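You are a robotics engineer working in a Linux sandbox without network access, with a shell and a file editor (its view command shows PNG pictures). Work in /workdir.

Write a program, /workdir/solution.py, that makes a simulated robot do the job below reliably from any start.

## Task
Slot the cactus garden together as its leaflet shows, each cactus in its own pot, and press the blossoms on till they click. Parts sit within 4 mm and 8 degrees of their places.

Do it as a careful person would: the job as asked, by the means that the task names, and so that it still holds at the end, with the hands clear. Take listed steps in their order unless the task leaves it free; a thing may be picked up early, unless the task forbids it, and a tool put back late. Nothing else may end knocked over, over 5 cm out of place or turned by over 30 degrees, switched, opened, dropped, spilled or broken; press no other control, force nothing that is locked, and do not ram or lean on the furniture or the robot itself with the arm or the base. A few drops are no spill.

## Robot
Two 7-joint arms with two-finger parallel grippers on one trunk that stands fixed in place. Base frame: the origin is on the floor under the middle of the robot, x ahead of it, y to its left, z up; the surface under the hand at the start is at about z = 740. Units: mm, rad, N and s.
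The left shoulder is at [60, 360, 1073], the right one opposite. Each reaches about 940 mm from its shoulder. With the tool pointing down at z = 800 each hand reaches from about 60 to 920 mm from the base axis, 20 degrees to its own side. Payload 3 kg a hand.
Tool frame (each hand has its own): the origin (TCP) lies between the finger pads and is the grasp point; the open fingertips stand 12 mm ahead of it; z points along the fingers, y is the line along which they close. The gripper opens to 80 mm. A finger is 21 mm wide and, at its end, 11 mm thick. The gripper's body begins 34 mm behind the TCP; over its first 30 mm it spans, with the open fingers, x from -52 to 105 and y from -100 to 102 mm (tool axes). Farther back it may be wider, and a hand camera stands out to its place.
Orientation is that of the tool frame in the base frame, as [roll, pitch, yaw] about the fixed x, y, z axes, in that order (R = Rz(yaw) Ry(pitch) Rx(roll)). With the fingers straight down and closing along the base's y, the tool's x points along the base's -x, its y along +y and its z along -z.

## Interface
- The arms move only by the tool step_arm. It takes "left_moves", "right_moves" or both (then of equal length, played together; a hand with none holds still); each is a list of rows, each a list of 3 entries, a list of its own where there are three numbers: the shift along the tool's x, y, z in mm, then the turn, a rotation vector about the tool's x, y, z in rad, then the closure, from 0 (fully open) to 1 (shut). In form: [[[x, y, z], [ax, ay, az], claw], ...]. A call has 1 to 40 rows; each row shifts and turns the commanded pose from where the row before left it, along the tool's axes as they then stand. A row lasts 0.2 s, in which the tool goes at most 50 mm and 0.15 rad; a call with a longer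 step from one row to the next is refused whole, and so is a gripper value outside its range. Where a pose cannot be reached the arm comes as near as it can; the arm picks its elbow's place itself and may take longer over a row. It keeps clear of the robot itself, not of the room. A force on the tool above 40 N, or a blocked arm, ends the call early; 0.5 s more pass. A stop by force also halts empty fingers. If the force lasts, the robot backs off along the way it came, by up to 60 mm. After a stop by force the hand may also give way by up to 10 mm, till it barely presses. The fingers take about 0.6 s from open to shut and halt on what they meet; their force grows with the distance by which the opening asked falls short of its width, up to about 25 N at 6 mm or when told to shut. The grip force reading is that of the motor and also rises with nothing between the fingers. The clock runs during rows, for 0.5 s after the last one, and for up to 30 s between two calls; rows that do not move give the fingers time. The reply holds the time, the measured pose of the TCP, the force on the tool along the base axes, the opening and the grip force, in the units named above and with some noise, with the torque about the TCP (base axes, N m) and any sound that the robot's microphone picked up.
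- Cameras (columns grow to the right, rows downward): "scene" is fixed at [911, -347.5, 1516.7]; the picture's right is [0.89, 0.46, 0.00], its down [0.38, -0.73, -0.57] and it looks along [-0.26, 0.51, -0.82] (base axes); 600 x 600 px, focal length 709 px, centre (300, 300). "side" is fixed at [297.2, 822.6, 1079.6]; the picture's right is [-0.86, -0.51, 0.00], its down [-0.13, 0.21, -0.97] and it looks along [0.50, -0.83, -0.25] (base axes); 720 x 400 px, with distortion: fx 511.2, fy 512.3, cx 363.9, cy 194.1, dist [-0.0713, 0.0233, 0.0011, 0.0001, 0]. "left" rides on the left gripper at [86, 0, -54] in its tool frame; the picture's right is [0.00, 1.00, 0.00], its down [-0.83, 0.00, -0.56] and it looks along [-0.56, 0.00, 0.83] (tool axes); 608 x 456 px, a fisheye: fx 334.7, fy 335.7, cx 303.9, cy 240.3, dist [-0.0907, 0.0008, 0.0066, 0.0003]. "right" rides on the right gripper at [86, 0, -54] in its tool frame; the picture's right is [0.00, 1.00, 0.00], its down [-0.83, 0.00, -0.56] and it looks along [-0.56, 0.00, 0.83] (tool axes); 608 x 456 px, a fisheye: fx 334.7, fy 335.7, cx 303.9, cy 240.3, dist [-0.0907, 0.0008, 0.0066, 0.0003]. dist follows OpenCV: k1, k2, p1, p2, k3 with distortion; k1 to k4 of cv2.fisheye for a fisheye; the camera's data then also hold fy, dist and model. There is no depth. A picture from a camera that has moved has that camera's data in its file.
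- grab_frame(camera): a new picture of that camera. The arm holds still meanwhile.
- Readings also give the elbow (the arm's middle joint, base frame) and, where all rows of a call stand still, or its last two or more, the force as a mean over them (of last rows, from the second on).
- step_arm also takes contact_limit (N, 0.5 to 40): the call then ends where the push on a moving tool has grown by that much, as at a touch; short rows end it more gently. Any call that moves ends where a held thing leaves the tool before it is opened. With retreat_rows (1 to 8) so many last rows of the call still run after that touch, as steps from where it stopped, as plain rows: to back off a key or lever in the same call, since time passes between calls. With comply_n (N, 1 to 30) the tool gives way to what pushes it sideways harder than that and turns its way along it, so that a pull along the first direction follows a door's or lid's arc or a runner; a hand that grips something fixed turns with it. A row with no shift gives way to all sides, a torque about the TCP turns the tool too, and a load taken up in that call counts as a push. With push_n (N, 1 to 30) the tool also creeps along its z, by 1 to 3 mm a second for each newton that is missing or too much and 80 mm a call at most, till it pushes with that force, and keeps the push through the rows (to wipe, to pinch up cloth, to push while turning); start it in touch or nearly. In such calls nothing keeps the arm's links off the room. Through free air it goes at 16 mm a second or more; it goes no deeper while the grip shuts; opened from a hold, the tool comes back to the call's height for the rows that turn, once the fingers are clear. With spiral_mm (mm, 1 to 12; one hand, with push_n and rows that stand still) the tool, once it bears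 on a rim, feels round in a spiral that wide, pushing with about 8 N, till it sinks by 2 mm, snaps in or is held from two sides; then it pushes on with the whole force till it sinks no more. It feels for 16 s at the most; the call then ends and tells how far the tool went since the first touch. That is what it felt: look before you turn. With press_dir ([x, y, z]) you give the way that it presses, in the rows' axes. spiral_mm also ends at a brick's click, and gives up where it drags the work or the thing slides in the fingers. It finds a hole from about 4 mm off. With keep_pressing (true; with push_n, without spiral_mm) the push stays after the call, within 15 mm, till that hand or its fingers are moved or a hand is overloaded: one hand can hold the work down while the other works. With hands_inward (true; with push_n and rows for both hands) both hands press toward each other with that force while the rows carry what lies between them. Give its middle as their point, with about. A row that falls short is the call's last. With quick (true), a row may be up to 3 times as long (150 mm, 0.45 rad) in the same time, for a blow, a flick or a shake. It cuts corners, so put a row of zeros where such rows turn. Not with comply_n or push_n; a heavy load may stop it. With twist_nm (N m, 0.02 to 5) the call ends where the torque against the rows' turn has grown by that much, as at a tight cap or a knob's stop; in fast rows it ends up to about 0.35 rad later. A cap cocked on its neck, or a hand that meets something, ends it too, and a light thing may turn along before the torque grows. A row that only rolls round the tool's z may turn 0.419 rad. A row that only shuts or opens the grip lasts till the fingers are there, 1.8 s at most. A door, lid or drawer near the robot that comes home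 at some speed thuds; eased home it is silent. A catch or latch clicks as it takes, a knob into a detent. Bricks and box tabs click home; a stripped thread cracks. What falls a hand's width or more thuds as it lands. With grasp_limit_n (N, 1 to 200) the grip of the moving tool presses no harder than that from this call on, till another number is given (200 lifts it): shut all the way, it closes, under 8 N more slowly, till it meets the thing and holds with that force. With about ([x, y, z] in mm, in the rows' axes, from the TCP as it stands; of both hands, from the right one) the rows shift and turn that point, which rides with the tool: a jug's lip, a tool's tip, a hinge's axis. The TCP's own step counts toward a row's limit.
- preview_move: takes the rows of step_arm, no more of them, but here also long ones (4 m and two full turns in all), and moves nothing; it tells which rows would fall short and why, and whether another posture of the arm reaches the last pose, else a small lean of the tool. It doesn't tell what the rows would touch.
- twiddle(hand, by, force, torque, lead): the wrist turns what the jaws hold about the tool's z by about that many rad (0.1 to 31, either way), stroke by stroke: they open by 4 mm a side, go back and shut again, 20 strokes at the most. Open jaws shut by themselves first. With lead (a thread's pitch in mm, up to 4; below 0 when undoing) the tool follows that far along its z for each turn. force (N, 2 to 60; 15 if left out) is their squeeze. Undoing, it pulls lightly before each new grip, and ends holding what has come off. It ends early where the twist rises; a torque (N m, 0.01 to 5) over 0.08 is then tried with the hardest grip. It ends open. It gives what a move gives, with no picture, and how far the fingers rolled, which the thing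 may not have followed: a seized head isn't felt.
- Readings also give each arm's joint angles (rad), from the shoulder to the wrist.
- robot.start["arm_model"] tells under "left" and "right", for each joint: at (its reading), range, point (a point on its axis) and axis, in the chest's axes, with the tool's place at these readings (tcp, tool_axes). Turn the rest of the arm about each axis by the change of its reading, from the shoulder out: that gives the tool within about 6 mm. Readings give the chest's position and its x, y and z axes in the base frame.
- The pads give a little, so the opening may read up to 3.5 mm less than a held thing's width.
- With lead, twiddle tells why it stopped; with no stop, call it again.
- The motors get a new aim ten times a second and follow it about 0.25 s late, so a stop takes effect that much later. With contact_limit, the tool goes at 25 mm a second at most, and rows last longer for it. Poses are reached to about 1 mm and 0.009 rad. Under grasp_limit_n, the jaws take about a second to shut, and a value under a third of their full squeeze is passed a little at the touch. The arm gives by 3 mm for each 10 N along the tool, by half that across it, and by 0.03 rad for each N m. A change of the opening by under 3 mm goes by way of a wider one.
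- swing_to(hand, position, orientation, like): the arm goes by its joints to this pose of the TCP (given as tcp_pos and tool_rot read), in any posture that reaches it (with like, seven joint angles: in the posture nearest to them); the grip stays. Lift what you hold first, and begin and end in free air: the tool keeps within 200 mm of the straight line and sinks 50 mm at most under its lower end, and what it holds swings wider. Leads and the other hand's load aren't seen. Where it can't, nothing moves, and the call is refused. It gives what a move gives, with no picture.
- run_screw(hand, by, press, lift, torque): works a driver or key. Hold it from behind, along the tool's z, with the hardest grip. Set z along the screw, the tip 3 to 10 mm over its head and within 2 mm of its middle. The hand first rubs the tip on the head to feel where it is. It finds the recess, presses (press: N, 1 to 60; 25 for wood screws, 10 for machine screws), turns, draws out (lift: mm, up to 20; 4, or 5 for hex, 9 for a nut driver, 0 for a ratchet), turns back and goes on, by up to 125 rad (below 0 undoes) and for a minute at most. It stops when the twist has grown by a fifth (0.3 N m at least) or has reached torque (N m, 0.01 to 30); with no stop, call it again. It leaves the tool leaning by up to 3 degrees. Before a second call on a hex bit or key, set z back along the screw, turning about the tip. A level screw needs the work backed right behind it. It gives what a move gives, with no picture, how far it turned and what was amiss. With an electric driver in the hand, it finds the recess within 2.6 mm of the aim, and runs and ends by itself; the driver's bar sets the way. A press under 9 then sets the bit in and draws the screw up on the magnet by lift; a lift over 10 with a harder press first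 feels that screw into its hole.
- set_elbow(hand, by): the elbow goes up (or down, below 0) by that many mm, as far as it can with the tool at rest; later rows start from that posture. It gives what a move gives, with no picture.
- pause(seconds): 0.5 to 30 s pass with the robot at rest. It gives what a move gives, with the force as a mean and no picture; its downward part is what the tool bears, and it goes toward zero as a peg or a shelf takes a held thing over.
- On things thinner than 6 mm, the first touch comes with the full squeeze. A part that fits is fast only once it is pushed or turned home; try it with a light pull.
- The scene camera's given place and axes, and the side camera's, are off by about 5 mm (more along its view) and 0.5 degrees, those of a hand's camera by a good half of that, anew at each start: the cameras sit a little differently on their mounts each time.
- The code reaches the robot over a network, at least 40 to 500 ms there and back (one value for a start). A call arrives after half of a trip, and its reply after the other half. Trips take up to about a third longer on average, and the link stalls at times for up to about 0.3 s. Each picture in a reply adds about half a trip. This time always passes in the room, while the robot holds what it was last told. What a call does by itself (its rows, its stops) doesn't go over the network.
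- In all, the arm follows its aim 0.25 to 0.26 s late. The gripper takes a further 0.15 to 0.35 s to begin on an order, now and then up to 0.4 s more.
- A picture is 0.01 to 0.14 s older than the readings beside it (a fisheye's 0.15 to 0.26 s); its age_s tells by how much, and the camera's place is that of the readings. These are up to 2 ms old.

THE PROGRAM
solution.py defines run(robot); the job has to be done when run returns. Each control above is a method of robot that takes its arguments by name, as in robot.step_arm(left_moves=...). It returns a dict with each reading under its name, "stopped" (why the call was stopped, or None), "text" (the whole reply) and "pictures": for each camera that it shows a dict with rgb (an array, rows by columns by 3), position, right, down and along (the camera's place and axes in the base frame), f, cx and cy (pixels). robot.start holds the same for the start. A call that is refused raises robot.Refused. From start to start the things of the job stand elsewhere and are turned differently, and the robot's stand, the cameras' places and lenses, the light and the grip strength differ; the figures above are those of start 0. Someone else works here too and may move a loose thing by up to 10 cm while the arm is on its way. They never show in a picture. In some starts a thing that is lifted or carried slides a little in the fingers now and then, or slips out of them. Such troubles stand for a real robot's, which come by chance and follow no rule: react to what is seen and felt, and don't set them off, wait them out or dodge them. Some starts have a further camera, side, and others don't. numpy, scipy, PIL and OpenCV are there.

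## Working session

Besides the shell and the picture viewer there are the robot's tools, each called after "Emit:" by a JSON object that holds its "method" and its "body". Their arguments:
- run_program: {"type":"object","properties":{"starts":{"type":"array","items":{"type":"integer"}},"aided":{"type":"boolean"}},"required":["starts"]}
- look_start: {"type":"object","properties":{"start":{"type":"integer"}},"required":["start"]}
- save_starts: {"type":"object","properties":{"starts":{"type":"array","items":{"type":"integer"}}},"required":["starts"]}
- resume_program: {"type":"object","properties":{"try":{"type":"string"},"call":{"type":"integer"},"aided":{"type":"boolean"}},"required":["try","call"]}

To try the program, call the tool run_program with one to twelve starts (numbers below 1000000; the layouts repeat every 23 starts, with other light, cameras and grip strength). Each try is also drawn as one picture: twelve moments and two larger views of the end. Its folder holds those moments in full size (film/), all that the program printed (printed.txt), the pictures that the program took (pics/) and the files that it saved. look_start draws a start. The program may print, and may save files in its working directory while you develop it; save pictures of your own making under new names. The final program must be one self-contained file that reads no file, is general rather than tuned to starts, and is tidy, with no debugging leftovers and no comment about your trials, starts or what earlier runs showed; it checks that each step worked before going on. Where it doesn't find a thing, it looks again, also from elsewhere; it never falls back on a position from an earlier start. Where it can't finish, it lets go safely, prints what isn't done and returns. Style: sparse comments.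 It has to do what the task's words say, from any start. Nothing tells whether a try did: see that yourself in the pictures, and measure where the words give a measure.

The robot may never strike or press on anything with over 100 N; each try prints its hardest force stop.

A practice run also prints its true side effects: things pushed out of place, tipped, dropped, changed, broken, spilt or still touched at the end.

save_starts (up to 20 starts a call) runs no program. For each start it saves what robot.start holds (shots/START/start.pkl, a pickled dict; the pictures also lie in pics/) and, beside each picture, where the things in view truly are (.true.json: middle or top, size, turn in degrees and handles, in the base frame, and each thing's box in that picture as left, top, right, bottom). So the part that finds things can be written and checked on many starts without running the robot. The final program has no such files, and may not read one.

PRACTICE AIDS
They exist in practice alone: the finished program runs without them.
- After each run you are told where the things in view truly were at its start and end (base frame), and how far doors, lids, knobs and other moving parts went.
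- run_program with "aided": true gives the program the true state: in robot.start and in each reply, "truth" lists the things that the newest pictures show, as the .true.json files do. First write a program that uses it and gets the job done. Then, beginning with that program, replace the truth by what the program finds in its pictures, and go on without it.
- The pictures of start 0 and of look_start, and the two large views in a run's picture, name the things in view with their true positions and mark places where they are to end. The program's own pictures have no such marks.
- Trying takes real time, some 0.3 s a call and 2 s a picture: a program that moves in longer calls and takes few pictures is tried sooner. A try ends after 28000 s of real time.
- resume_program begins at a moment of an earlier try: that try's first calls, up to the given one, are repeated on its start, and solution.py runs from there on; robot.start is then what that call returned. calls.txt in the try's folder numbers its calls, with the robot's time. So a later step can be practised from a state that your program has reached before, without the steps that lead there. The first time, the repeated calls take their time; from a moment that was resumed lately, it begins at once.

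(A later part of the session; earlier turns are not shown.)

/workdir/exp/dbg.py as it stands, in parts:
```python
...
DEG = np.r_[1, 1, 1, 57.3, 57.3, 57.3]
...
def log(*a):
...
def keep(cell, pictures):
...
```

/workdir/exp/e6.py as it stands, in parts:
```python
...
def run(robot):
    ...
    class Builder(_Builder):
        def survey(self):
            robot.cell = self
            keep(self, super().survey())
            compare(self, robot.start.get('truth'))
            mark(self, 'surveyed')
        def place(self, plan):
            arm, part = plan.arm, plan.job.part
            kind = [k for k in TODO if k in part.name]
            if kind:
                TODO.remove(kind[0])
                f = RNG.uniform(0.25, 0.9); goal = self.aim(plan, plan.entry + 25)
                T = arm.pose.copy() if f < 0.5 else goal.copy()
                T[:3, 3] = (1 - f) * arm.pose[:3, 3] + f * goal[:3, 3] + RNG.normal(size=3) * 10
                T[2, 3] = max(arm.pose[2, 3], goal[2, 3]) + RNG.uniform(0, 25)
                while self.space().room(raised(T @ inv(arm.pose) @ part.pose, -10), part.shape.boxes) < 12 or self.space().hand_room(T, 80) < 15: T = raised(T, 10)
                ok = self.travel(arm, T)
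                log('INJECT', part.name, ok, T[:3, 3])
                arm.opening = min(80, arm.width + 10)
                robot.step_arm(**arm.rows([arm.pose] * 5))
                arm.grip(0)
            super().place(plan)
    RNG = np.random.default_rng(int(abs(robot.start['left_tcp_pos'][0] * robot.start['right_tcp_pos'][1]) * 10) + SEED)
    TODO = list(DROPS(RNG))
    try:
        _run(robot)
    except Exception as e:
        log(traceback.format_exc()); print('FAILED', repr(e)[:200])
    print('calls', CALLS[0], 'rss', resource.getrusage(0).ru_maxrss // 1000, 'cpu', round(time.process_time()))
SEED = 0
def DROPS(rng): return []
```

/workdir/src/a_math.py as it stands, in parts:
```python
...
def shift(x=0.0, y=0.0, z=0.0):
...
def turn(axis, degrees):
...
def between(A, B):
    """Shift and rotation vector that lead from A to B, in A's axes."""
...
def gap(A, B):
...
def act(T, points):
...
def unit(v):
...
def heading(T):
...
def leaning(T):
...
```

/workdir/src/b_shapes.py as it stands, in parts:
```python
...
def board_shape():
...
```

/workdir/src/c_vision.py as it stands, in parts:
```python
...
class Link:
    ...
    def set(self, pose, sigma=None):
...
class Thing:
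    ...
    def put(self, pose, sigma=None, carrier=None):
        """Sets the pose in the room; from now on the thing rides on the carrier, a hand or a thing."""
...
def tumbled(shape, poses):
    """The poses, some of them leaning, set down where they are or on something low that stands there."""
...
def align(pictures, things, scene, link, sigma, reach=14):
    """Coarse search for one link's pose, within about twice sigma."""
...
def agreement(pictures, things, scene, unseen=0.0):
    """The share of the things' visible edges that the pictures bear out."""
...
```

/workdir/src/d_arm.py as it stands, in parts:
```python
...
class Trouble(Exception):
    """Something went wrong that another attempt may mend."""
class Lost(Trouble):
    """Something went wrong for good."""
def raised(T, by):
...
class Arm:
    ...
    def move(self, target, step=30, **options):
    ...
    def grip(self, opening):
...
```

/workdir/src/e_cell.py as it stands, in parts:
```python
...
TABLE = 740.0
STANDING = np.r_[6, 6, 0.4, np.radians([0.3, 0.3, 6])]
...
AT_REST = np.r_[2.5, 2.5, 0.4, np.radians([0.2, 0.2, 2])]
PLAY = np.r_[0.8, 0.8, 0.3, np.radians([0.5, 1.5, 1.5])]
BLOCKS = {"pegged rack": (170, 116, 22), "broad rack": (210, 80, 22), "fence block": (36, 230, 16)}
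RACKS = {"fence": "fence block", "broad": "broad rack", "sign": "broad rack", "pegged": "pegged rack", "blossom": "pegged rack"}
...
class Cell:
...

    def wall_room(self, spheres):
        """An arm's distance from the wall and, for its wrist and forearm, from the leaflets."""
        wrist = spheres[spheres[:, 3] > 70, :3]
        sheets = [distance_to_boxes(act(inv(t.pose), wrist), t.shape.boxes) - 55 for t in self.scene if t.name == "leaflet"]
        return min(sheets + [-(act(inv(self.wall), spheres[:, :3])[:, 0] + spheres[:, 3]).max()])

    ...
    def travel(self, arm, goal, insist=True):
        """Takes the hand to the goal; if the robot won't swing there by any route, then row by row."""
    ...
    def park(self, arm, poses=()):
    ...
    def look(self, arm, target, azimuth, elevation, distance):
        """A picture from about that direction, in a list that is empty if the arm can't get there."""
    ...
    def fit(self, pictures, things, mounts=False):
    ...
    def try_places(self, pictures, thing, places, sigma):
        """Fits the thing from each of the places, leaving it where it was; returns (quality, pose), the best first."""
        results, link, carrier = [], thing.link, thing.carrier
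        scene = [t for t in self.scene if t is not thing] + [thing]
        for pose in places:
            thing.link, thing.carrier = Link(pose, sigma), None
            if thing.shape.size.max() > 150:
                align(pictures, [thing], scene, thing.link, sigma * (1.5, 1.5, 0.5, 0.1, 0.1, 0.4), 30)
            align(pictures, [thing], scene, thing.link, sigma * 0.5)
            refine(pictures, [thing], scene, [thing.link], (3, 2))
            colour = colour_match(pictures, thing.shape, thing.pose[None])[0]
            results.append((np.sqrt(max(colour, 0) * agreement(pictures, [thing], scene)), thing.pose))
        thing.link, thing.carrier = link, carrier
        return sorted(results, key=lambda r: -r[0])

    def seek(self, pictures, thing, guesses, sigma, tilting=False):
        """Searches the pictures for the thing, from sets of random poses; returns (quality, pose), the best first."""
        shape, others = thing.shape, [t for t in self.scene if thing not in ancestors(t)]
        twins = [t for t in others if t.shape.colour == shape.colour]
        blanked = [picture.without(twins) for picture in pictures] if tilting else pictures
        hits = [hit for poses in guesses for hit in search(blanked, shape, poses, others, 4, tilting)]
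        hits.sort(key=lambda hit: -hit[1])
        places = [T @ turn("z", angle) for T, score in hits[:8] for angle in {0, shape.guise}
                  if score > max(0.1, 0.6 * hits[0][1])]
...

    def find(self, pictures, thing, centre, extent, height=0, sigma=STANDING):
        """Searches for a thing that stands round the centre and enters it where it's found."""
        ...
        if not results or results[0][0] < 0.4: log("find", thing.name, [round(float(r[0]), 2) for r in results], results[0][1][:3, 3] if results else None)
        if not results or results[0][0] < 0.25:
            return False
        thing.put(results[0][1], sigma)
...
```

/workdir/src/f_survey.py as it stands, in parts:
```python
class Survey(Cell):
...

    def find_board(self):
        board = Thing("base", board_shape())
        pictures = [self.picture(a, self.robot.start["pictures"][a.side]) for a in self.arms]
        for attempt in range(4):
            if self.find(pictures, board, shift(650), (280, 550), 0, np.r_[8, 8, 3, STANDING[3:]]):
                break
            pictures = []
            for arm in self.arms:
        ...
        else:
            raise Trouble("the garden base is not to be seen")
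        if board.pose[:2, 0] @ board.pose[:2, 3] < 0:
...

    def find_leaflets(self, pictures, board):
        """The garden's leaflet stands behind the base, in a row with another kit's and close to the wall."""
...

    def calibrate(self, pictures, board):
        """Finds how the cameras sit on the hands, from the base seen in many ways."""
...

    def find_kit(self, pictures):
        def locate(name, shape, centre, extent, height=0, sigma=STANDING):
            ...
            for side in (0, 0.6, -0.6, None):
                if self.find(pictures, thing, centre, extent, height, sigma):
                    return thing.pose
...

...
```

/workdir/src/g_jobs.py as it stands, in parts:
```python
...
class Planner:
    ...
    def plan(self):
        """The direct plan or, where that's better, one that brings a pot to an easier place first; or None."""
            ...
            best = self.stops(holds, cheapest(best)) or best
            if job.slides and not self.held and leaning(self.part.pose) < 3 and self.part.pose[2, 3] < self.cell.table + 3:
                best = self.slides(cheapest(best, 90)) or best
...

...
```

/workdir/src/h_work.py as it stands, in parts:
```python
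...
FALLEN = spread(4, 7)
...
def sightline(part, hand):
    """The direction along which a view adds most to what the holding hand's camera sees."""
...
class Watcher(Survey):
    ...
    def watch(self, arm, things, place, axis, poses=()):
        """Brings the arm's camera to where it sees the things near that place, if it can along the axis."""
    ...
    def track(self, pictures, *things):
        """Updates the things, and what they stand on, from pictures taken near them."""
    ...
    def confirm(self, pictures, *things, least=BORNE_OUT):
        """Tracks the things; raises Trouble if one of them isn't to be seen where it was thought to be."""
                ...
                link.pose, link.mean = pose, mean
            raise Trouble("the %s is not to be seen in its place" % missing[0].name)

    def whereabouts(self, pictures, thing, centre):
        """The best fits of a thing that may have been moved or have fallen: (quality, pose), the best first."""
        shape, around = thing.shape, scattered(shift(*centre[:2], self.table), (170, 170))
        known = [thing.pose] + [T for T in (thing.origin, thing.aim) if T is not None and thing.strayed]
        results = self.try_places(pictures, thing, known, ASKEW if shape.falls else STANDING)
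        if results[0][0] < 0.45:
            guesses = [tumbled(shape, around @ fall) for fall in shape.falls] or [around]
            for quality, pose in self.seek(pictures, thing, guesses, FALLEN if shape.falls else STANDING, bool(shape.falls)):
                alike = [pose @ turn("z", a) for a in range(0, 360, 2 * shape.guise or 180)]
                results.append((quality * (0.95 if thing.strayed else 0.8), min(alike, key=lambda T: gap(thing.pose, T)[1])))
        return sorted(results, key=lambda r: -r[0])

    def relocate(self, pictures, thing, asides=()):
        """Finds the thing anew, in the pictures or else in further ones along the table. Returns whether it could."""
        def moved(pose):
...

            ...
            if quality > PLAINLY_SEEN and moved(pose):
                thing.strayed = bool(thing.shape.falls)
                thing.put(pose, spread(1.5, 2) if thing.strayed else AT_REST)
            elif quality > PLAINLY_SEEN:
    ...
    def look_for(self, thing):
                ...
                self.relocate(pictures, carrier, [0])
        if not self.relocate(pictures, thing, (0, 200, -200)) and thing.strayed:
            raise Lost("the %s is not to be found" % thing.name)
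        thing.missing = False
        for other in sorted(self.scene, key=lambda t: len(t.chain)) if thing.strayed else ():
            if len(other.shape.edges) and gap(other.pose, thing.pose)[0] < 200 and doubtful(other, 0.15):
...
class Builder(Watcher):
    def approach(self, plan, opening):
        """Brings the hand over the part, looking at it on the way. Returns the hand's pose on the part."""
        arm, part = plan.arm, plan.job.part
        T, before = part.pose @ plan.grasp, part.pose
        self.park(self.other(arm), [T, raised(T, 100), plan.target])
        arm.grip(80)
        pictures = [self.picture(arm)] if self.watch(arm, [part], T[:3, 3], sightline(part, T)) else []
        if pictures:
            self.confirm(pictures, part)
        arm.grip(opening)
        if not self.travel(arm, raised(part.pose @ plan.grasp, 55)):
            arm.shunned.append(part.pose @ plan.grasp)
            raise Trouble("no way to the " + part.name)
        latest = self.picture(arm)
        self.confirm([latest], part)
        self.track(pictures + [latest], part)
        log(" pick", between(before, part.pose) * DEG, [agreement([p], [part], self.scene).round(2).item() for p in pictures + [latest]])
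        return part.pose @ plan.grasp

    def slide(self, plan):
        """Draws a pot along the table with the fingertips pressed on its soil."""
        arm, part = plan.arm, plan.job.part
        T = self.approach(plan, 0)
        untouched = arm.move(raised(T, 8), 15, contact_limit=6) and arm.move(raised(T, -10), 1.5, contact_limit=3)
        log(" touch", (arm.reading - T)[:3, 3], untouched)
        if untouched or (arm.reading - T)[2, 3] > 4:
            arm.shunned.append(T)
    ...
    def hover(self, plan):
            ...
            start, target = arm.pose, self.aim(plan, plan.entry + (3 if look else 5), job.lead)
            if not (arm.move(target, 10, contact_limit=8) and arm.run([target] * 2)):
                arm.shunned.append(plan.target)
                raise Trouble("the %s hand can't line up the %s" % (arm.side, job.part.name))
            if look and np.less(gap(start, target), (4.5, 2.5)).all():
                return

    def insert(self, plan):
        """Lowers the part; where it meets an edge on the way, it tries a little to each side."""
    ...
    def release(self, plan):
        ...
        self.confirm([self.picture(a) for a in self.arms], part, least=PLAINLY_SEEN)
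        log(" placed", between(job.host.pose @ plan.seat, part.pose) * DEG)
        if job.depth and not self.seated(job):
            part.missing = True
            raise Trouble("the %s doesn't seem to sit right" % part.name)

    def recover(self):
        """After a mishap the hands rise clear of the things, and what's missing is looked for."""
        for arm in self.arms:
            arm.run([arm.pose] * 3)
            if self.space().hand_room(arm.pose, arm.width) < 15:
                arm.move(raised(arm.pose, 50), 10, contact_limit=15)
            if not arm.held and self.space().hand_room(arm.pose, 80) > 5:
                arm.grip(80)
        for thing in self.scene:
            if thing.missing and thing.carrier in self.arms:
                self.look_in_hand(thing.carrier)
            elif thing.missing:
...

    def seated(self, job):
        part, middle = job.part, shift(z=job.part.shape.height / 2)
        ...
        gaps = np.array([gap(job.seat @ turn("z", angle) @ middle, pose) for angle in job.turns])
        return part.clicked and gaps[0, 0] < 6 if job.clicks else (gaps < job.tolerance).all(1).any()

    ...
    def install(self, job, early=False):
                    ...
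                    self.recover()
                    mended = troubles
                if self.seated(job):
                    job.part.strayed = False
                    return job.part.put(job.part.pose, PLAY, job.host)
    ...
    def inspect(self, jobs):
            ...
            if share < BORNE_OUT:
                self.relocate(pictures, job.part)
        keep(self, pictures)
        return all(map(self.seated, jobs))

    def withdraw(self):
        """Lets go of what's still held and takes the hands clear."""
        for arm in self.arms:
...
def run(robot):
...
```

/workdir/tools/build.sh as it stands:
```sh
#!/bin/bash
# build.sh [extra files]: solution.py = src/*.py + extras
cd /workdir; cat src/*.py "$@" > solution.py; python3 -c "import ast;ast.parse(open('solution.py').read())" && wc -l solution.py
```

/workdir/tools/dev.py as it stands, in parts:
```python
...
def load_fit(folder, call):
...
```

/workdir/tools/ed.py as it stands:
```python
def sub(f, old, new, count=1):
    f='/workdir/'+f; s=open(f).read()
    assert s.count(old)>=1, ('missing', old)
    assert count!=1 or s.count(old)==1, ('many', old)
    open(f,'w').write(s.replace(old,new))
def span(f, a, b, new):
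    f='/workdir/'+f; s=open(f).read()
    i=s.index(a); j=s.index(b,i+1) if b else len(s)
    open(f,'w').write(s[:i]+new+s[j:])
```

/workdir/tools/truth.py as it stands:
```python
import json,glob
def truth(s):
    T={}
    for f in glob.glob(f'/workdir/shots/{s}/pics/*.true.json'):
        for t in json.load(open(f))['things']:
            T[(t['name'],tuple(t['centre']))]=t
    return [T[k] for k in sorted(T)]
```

```bash
cd /workdir && export OMP_NUM_THREADS=1 OPENBLAS_NUM_THREADS=1 && cat > /tmp/t5.py <<'E'
exec(open('/workdir/tools/dev.py').read())
for folder in sorted(glob.glob('/workdir/runs/0[23][890]_*')):
    folder=folder.split('/')[-1]
    if folder<'028': continue
    f=sorted(f for f in os.listdir('/workdir/runs/'+folder) if f.startswith('fit'))[0]
    c,pics=load_fit(folder,int(f[4:8]))
    print(folder, np.array([agreement([p],[c.things['base']],c.scene,0.5) for p in pics]))
E
python /tmp/t5.py
```

```text
028_start11 [0.73 0.64 0.71 0.71 0.76 0.74 0.76 0.73 0.68 0.71 0.72 0.77 0.72 0.77]
028_start3 [0.76 0.66 0.71 0.7  0.8  0.77 0.79 0.8  0.73 0.8  0.75 0.81 0.81 0.84]
028_start4 [0.76 0.66 0.74 0.7  0.79 0.79 0.79 0.79 0.74 0.78 0.75 0.81 0.79 0.83]
028_start6 [0.77 0.67 0.74 0.73 0.79 0.77 0.78 0.79 0.74 0.81 0.76 0.83 0.81 0.84 0.73 0.82 0.83]
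028_start8 [0.74 0.63 0.74 0.67 0.78 0.73 0.76 0.8  0.72 0.78 0.75 0.8  0.79 0.83]
028_start9 [0.77 0.65 0.74 0.71 0.78 0.76 0.77 0.79 0.74 0.79 0.74 0.81 0.8  0.84]
029_start13 [0.73 0.65 0.69 0.63 0.77 0.73 0.75 0.78 0.73 0.79 0.76 0.82 0.8  0.84]
029_start17 [0.75 0.64 0.73 0.68 0.76 0.76 0.76 0.8  0.75 0.8  0.75 0.83 0.83 0.84]
029_start18 [0.76 0.64 0.76 0.75 0.78 0.77 0.79 0.81 0.73 0.74 0.77 0.83 0.83 0.84]
029_start2 [0.76 0.63 0.72 0.73 0.77 0.74 0.77 0.78 0.72 0.75 0.71 0.81 0.78 0.82 0.75 0.77 0.81]
029_start20 [0.75 0.67 0.73 0.72 0.78 0.76 0.77 0.8  0.75 0.81 0.77 0.83 0.82 0.85 0.77 0.83 0.84]
029_start9 [0.78 0.64 0.74 0.71 0.77 0.76 0.76 0.79 0.74 0.78 0.75 0.82 0.79 0.85]
030_start23 [0.8  0.68 0.75 0.72 0.82 0.81 0.82 0.83 0.78 0.8  0.77 0.85 0.84 0.87]
030_start24 [0.77 0.65 0.74 0.7  0.78 0.77 0.78 0.78 0.73 0.77 0.74 0.82 0.81 0.84]
030_start26 [0.74 0.67 0.75 0.67 0.79 0.74 0.78 0.82 0.76 0.81 0.78 0.83 0.83 0.85 0.77 0.82 0.84]
030_start28 [0.74 0.62 0.72 0.69 0.77 0.77 0.76 0.8  0.73 0.79 0.77 0.83 0.81 0.84]
030_start30 [0.73 0.62 0.71 0.66 0.75 0.73 0.75 0.76 0.72 0.75 0.75 0.79 0.77 0.81]
030_start37 [0.75 0.65 0.74 0.72 0.79 0.77 0.78 0.81 0.76 0.79 0.78 0.83 0.82 0.84]
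030_start38 [0.77 0.65 0.74 0.68 0.79 0.78 0.76 0.78 0.73 0.79 0.76 0.8  0.78 0.83]
030_start44 [0.75 0.64 0.72 0.71 0.78 0.75 0.78 0.77 0.73 0.78 0.72 0.81 0.78 0.82]
```

```bash
cd /workdir && grep '^find' runs/02[89]*/log.txt runs/030*/log.txt | cut -c1-200; grep -A0 -h '^base \[' runs/030_start26/log.txt | head -1 | cut -c1-900
```

```text
runs/028_start11/log.txt:find pegged tall [0.4, 0.21, 0.2, 0.19] [ 710.45 -297.87  745.09]
runs/028_start11/log.txt:find pegged paddle [0.38, 0.15] [ 715.8  -256.18  744.62]
runs/028_start3/log.txt:find pegged paddle [0.38, 0.17, 0.17] [ 761.28 -150.54  743.51]
runs/028_start4/log.txt:find pegged tall [0.37, 0.21, 0.19, 0.19] [ 731.68 -301.6   744.55]
runs/028_start4/log.txt:find pegged paddle [0.39, 0.19, 0.18] [ 738.18 -259.94  744.32]
runs/028_start6/log.txt:find pegged paddle [0.25, 0.17] [ 733.1  -103.17  745.77]
runs/028_start9/log.txt:find pegged paddle [0.4] [ 775.05 -241.25  743.87]
runs/029_start13/log.txt:find pegged paddle [0.4, 0.17] [ 715.67 -201.03  744.18]
runs/029_start18/log.txt:find pegged paddle [0.38, 0.2] [ 718.6  -249.41  744.12]
runs/029_start2/log.txt:find pegged tall [0.38, 0.22, 0.2] [ 776.67 -294.43  743.75]
runs/029_start2/log.txt:find pegged paddle [0.25, 0.18, 0.15] [ 776.27 -257.34  743.67]
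runs/029_start2/log.txt:find pegged paddle [0.37] [ 776.29 -251.93  743.34]
runs/029_start20/log.txt:find pegged paddle [0.22, 0.19] [ 704.94 -247.75  744.78]
runs/029_start20/log.txt:find pegged paddle [0.39, 0.17] [ 705.1  -240.92  744.5 ]
runs/029_start9/log.txt:find pegged paddle [0.39] [ 775.   -241.43  743.78]
runs/030_start23/log.txt:find pegged paddle [0.38, 0.2] [732.15 -78.57 743.17]
runs/030_start26/log.txt:find pegged tall [0.4, 0.21, 0.18] [ 759.89 -192.03  743.92]
runs/030_start26/log.txt:find pegged paddle [0.22, 0.14, 0.13] [ 760.58 -154.4   743.6 ]
runs/030_start26/log.txt:find pegged paddle [0.36, 0.15] [ 761.51 -150.34  743.42]
runs/030_start28/log.txt:find pegged paddle [0.37, 0.18, 0.15] [ 780.86 -186.48  744.18]
runs/030_start30/log.txt:find pegged paddle [0.38, 0.19] [ 718.4  -240.69  744.06]
runs/030_start37/log.txt:find pegged paddle [0.38, 0.18] [ 741.07 -155.62  744.56]
runs/030_start38/log.txt:find pegged paddle [0.28, 0.19, 0.18] [ 773.6  -240.35  743.8 ]
runs/030_start44/log.txt:find pegged paddle [0.36, 0.17, 0.16] [ 738.05 -152.48  743.64]
base [-0.4 -0.1 -0.3] -0.2; fence [-0.7  0.4  0. ] -0.5; broad round [-0.7 -0.2 -0.5] 0.3; broad tall [ 0.5  0.1 -0.3] -0.1; broad paddle [-0.5  0.1 -0.7] 0.2; pegged round [-0.4 -0.2 -0.3] 0.1; pegged tall [-0.   0.5 -0.2] 0.1 tilt 3; pegged paddle [-0.8 -0.2 -0.5] 0.2; sign [-0.2 -0.3 -0.4] 0.2; blossom 0 [-0.7  0.5 -0.9] -29.8; blossom 1 [-0.2 -0.4 -0.8] -29.6; blossom 2 [-0.8 -0.2 -0.9] -29.5; blue pot [-0.4  0.3 -0.1] 0.2; orange pot [-0.5 -0.1  0.1] -0.1; cream pot [ 0.  -0.4  0. ] 0.1
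```

```bash
cd /workdir && export OMP_NUM_THREADS=1 OPENBLAS_NUM_THREADS=1 && cat > /tmp/e2.py <<'E'
import sys; sys.path.insert(0,'/workdir/tools')
from ed import *
C,S,W='src/e_cell.py','src/f_survey.py','src/h_work.py'
sub(C,'for picture in pictures] if tilting else pictures','for picture in pictures] if thing in self.scene else pictures')
sub(C,'def find(self, pictures, thing, centre, extent, height=0, sigma=STANDING):','def find(self, pictures, thing, centre, extent, height, sigma, least):')
sub(C,'if not results or results[0][0] < 0.25:','if not results or results[0][0] < least:')
sub(S,'''    def find_board(self):
        board = Thing("base", board_shape())
        pictures = [self.picture(a, self.robot.start["pictures"][a.side]) for a in self.arms]
        for attempt in range(4):
            if self.find(pictures, board, shift(650), (280, 550), 0, np.r_[8, 8, 3, STANDING[3:]]):
                break
''','''    def find_board(self, pictures):
        board, self.things = Thing("base", board_shape()), {}
        for attempt in range(4):
            if self.find(pictures, board, shift(650), (280, 550), 0, np.r_[8, 8, 3, STANDING[3:]], 0.25):
                break
''')
sub(S,'''            raise Trouble("the garden base is not to be seen")''','''            raise Lost("the garden base is not to be seen")''')
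span(S,'    def survey(self):','    def calibrate(','''    def survey(self):
        """Finds the base and the parts, and begins anew if the base is moved meanwhile."""
        from_above = [self.picture(a, self.robot.start["pictures"][a.side]) for a in self.arms]
        for _ in range(3):
            (board, from_above), pictures = self.find_board(from_above), []
            for arm in self.arms:
                self.park(self.other(arm))
                for (back, out), azimuth, elevation, distance in self.VIEWS:
                    target = act(board.pose, np.array([back, out * arm.sign, 16]))
                    pictures += self.look(arm, target, heading(board.pose) + azimuth * arm.sign, elevation, distance)
            self.calibrate(pictures, board)
            if min(agreement([picture], [board], self.scene, 0.5) for picture in pictures) > 0.35:
                break
            for arm in self.arms:
                arm.mount.pose, self.table = arm.mount.mean, TABLE
                self.park(arm)
            from_above = [self.picture(arm) for arm in self.arms]
        else:
            raise Lost("the views of the garden base don't agree")
        self.find_leaflets(from_above + pictures, board)
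        self.find_kit(pictures)
        self.fit(pictures, [t for t in self.scene if len(t.shape.edges)], mounts=True)
        self.table = board.pose[2, 3]
        for arm in self.arms:
            arm.mount.set(arm.mount.pose)
        for name, thing in self.things.items():
            rack = self.things.get(RACKS.get(name.split()[0])) if name not in BLOCKS else None
            thing.put(thing.pose, PLAY if rack else AT_REST, rack)
        return pictures

''')
sub(S,'if self.find(pictures, thing, centre, extent, height, sigma):','if self.find(pictures, thing, centre, extent, height, sigma, 0.32 if side == 0 else 0.25):')

sub(W,'''            raise Trouble("the %s is not to be seen in its place" % missing[0].name)
''','''            raise Trouble("the %s is not to be seen in its place" % missing[0].name)

    def glance_round(self, picture):
        """Raises Trouble if the picture shows that something nearby has been moved."""
        eye = picture.pose[:3, 3]
        for thing in self.scene if all(np.linalg.norm(eye - place) > 30 for place in self.blind) else ():
            if len(thing.shape.edges) and not thing.carrier and np.linalg.norm(thing.pose[:3, 3] - eye) < 300:
                pose = thing.link.pose
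                align([picture], [thing], self.scene, thing.link, AT_REST * 0.7)
                share, thing.link.pose = agreement([picture], [thing], self.scene, 0.5), pose
                if share < 0.16:
                    thing.missing = True
                    self.blind.append(eye)
                    raise Trouble("the %s seems to have been moved" % thing.name)
''')
span(W,'''        if results[0][0] < 0.45:
            guesses''','''        return sorted(results, key=lambda r: -r[0])

    def relocate''','''        if results[0][0] < 0.45:
            found = self.seek(pictures, thing, [around], STANDING)
            if shape.falls:
                found += self.seek(pictures, thing, [tumbled(shape, around @ fall) for fall in shape.falls], FALLEN, True)
            for quality, pose in found:
                alike = [pose @ turn("z", a) for a in range(0, 360, 2 * shape.guise or 180)]
                results.append((quality * (0.95 if thing.strayed else 0.8), min(alike, key=lambda T: gap(thing.pose, T)[1])))
''')
sub(W,'''                thing.strayed = bool(thing.shape.falls)
''','''                thing.strayed = bool(thing.shape.falls) and not self.on_table(pose)
''')
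sub(W,'''        if not self.relocate(pictures, thing, (0, 200, -200)) and thing.strayed:
            raise Lost("the %s is not to be found" % thing.name)
        thing.missing = False
        for other in sorted(self.scene, key=lambda t: len(t.chain)) if thing.strayed else ():''','''        fallen = thing.strayed
        if not self.relocate(pictures, thing, (0, 200, -200)) and fallen:
            raise Lost("the %s is not to be found" % thing.name)
        thing.missing = False
        for other in sorted(self.scene, key=lambda t: len(t.chain)) if fallen or thing.strayed else ():''')
sub(C,'''    def wall_room(self, spheres):''','''    def on_table(self, pose):
        """Whether a thing at that pose stands upright on the table itself."""
        return leaning(pose) < 3 and pose[2, 3] < self.table + 3

    def wall_room(self, spheres):''')
sub('src/g_jobs.py','if job.slides and not self.held and leaning(self.part.pose) < 3 and self.part.pose[2, 3] < self.cell.table + 3:','if job.slides and not self.held and self.cell.on_table(self.part.pose):')
span(W,'''        pictures = [self.picture(arm)] if self.watch(arm, [part], T[:3, 3], sightline(part, T)) else []''','''        log(" pick"''','''        pictures = [self.picture(arm)] if self.watch(arm, [part], T[:3, 3], sightline(part, T)) else []
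        for picture in pictures:
            self.confirm([picture], part)
            self.glance_round(picture)
        arm.grip(opening)
        if not self.travel(arm, raised(part.pose @ plan.grasp, 55)):
            arm.shunned.append(part.pose @ plan.grasp)
            raise Trouble("no way to the " + part.name)
        latest = self.picture(arm)
        self.confirm([latest], part)
        self.glance_round(latest)
        self.track(pictures + [latest], part)
        if np.greater(gap(T, part.pose @ plan.grasp), (8, 9)).any():
            raise Trouble("the %s stands otherwise than was thought" % part.name)
''')
sub(W,'''            if not (arm.move(target, 10, contact_limit=8) and arm.run([target] * 2)):
                arm.shunned.append(plan.target)
''','''            if not (arm.move(target, 10, contact_limit=8) and arm.run([target] * 2)):
                if "other arm" in arm.reply["text"]:
                    self.blind.append(pictures[-1].pose[:3, 3])
                    self.park(observer, [plan.target])
                else:
                    arm.shunned.append(plan.target)
''')
sub(W,'''        log(" placed", between(job.host.pose @ plan.seat, part.pose) * DEG)
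        if job.depth and not self.seated(job):
            part.missing = True
            raise Trouble("the %s doesn't seem to sit right" % part.name)
''','''        log(" placed", between(job.host.pose @ plan.seat, part.pose) * DEG)

    def examine(self, job):
        """Takes a closer look, from two sides, at a part that seems to sit not quite right."""
        if self.seated(job) or not self.seated(job, 4):
            return
        part, pictures = job.part, []
        seat = min((job.host.pose @ job.seat @ turn("z", a) for a in job.turns), key=lambda T: gap(T, part.pose)[1])
        part.put(seat, PLAY, job.host)
        for arm, axis in zip(self.arms, (X, unit(X + Y))):
            self.park(self.other(arm))
            if self.watch(arm, [part, job.host], act(seat, job.depth * Z), seat[:3, :3] @ axis):
                pictures.append(self.picture(arm))
        self.confirm(pictures, part)
        log(" examined", part.name, len(pictures), between(seat, part.pose) * DEG)
''')
sub(W,'''    def seated(self, job):''','''    def seated(self, job, leeway=1):''')
sub(W,'''return part.clicked and gaps[0, 0] < 6 if job.clicks else (gaps < job.tolerance).all(1).any()''','''return part.clicked and gaps[0, 0] < 6 * leeway if job.clicks else (gaps / leeway < job.tolerance).all(1).any()''')
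sub(W,'''                    mended = troubles
                if self.seated(job):''','''                    mended = troubles
                self.examine(job)
                if self.seated(job):''')
sub(W,'''                self.relocate(pictures, job.part)
        keep(self, pictures)
''','''                self.relocate(pictures, job.part)
        keep(self, pictures)
        for job in jobs:
            with contextlib.suppress(Trouble):
                self.examine(job)
''')
E
python /tmp/e2.py && tools/build.sh exp/dbg.py exp/e6.py && grep -n 'def build' -A32 src/h_work.py
```

```text
2377 solution.py
511:    def build(self, steps):
512-        """Always works on the first step that isn't done."""
513-        for job in 2 * steps[1]:
514-            self.install(job, early=True)
515-        for _ in range(len(steps) + 6):
516-            jobs = next(filter(None, ([job for job in jobs if not self.seated(job)] for jobs in steps)), None)
517-            if not jobs and self.inspect([job for jobs in steps for job in jobs]):
518-                return
519-            for job in easiest_order(self, jobs or []):
520-                self.install(job)
521-                if job.stops and not self.seated(job):
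522-                    self.make_way(job, steps[2] + steps[3])
523-                compare(self, self.robot.truth, [job.part.name, 'base'])
524-                mark(self, job.part.name + ' done')
525-
526-    def inspect(self, jobs):
527-        """Looks the garden over from several sides. Returns whether all the jobs are done."""
528-        pictures = self.overview(act(self.things["base"].pose, 60 * Z), 270)
529-        self.track(pictures, self.things["base"])
530-        for job in jobs:
531-            line_up(pictures, [job.part], self.scene, job.part.link, ASKEW)
532-            share = agreement(pictures, [job.part], self.scene, 0.3)
533-            log(" inspect", job.part.name, share, between(job.host.pose @ job.seat, job.part.pose) * DEG)
534-            if share < BORNE_OUT:
535-                self.relocate(pictures, job.part)
536-        keep(self, pictures)
537-        for job in jobs:
538-            with contextlib.suppress(Trouble):
539-                self.examine(job)
540-        return all(map(self.seated, jobs))
541-
542-    def withdraw(self):
543-        """Lets go of what's still held and takes the hands clear."""
```

```bash
cd /workdir && export OMP_NUM_THREADS=1 OPENBLAS_NUM_THREADS=1 && cat > /tmp/e3.py <<'E'
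import sys; sys.path.insert(0,'/workdir/tools')
from ed import *
W='src/h_work.py'
span(W,'    def approach(self, plan, opening):','    def slide(self, plan):','''    def approach(self, plan, opening):
        """Brings the hand over the part, looking at it on the way. Returns the hand's pose on the part."""
        arm, part, pictures = plan.arm, plan.job.part, []
        T, before = part.pose @ plan.grasp, part.pose

        def look():
            pictures.append(self.picture(arm))
            self.confirm(pictures[-1:], part)
            self.glance_round(pictures[-1])
            if np.greater(gap(T, part.pose @ plan.grasp), (9, 9)).any():
                raise Trouble("the %s stands otherwise than was thought" % part.name)

        self.park(self.other(arm), [T, raised(T, 100), plan.target])
        arm.grip(80)
        if self.watch(arm, [part], T[:3, 3], sightline(part, T)):
            look()
        arm.grip(opening)
        if not self.travel(arm, raised(part.pose @ plan.grasp, 55)):
            arm.shunned.append(part.pose @ plan.grasp)
            raise Trouble("no way to the " + part.name)
        look()
        self.track(pictures, part)
        log(" pick", between(before, part.pose) * DEG, [agreement([p], [part], self.scene).round(2).item() for p in pictures])
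        return part.pose @ plan.grasp

''')
E
python /tmp/e3.py && cat > exp/e7.py <<'E'
SEED = 0
def DROPS(rng): return [str(k) for k in rng.choice(['pot', 'broad', 'pegged', 'blossom', 'sign', 'fence', 'broad', 'pegged', 'blossom'], 2, replace=False)]
E
tools/build.sh exp/dbg.py exp/e7.py; grep -h -B3 -A10 -E 'slipped|left the tool' runs/028*/log.txt | cut -c1-160 | head -70
```

```text
2345 solution.py
 width 4.4 5.0 [-0.4  1.7 -0.6]
broad tall l w5 t1 y-89 e0/0 r30,30 s30,38 c0 HELD
  TRUE SLIDE 252 broad tall [-0.8   1.02 51.64] 0.0
TROUBLE the broad tall has slipped out of the hand
#252 trouble t=535 cpu=103
  look for broad tall None [0.59 0.15 0.02] [699.51 -25.85 755.97] 0
  closer [0.6  0.14 0.02] [699.89 -25.38 755.33] 0
broad tall [-0.9 -0.2 -0.2] -0.5
base [-0.9  0.3  0.7] -0.4; broad tall [-0.9 -0.2 -0.2] -0.5
#270 broad tall done t=567 cpu=105
broad paddle l w5 t7 y90 e0/0 r15,15 s52,9 c5 
  agree [0.49]
  agree [0.4]
 pick [ 0.04  0.55  0.08 -0.26  0.04 -0.33] [0.48, 0.38]
--
 in hand 52.0 [ 0.41  0.66  1.18  0.68  0.15 -0.3 ] [0.64 0.64 0.6  0.27 0.27]
orange pot l w53 t8 y-179 e0/0 r7,6 s19,54 c2 HELD
  TRUE SLIDE 194 orange pot [-3.89 -0.06 28.44] 0.0
TROUBLE the right hand was stopped on its way: stopped (left hand): the held thing left the tool; the commanded pose is now the measured one
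#194 trouble t=356 cpu=83
TROUBLE the orange pot has slipped out of the hand
#195 trouble t=357 cpu=83
  look for orange pot None [0.63 0.4  0.02] [706.12 132.31 753.97] 8
  closer [0.67 0.39 0.02] [705.25 131.62 754.53] 8
orange pot [ 0.3 -0.2  1.4] lean 8 true 7 at [705.0, 134.0, 769.0]
orange pot l w53 t0 y0 e0/0 r6,9 s39,53 c8 
  agree [0.54]
  agree [0.61]
 pick [-0.46  0.89  1.29  0.32  1.2  -0.42] [0.51, 0.58]
 width 51.9 53.0 [0.7 0.  0.2]
 in hand 51.9 [ 1.61  0.17 -1.08 -0.4   0.25 -0.11] [0.6  0.58 0.51 0.29 0.29]
--
 in hand 23.5 [-1.15 -0.7   1.08  0.25 -1.47  3.19] [0.45 0.45 0.44 0.44 0.44]
blossom 1 r w24 t1 y87 e0/0 r30,10 s63,37 c0 HELD
  TRUE SLIDE 480 blossom 1 [-87.94   4.34  55.33] 0.0
TROUBLE the blossom 1 has slipped out of the hand
#480 trouble t=873 cpu=160
  look for blossom 1 None [0.47 0.43 0.43 0.4  0.39 0.38] [ 712.34 -189.58  760.2 ] 4
  closer [0.46 0.44 0.38 0.37 0.36] [ 711.6  -188.8   760.42] 1
blossom 1 [-0.4  0.3 -1.6] 29.6
blossom 1 r w22 t15 y30 e0/0 r1,9 s54,55 c35 
  agree [0.48]
  agree [0.51]
 pick [-0.14  0.35  1.4   0.74 -1.47 -0.32] [0.43, 0.47]
 short by [1.15 0.2  3.29] 
TROUBLE the fingers met something at the blossom 1
```

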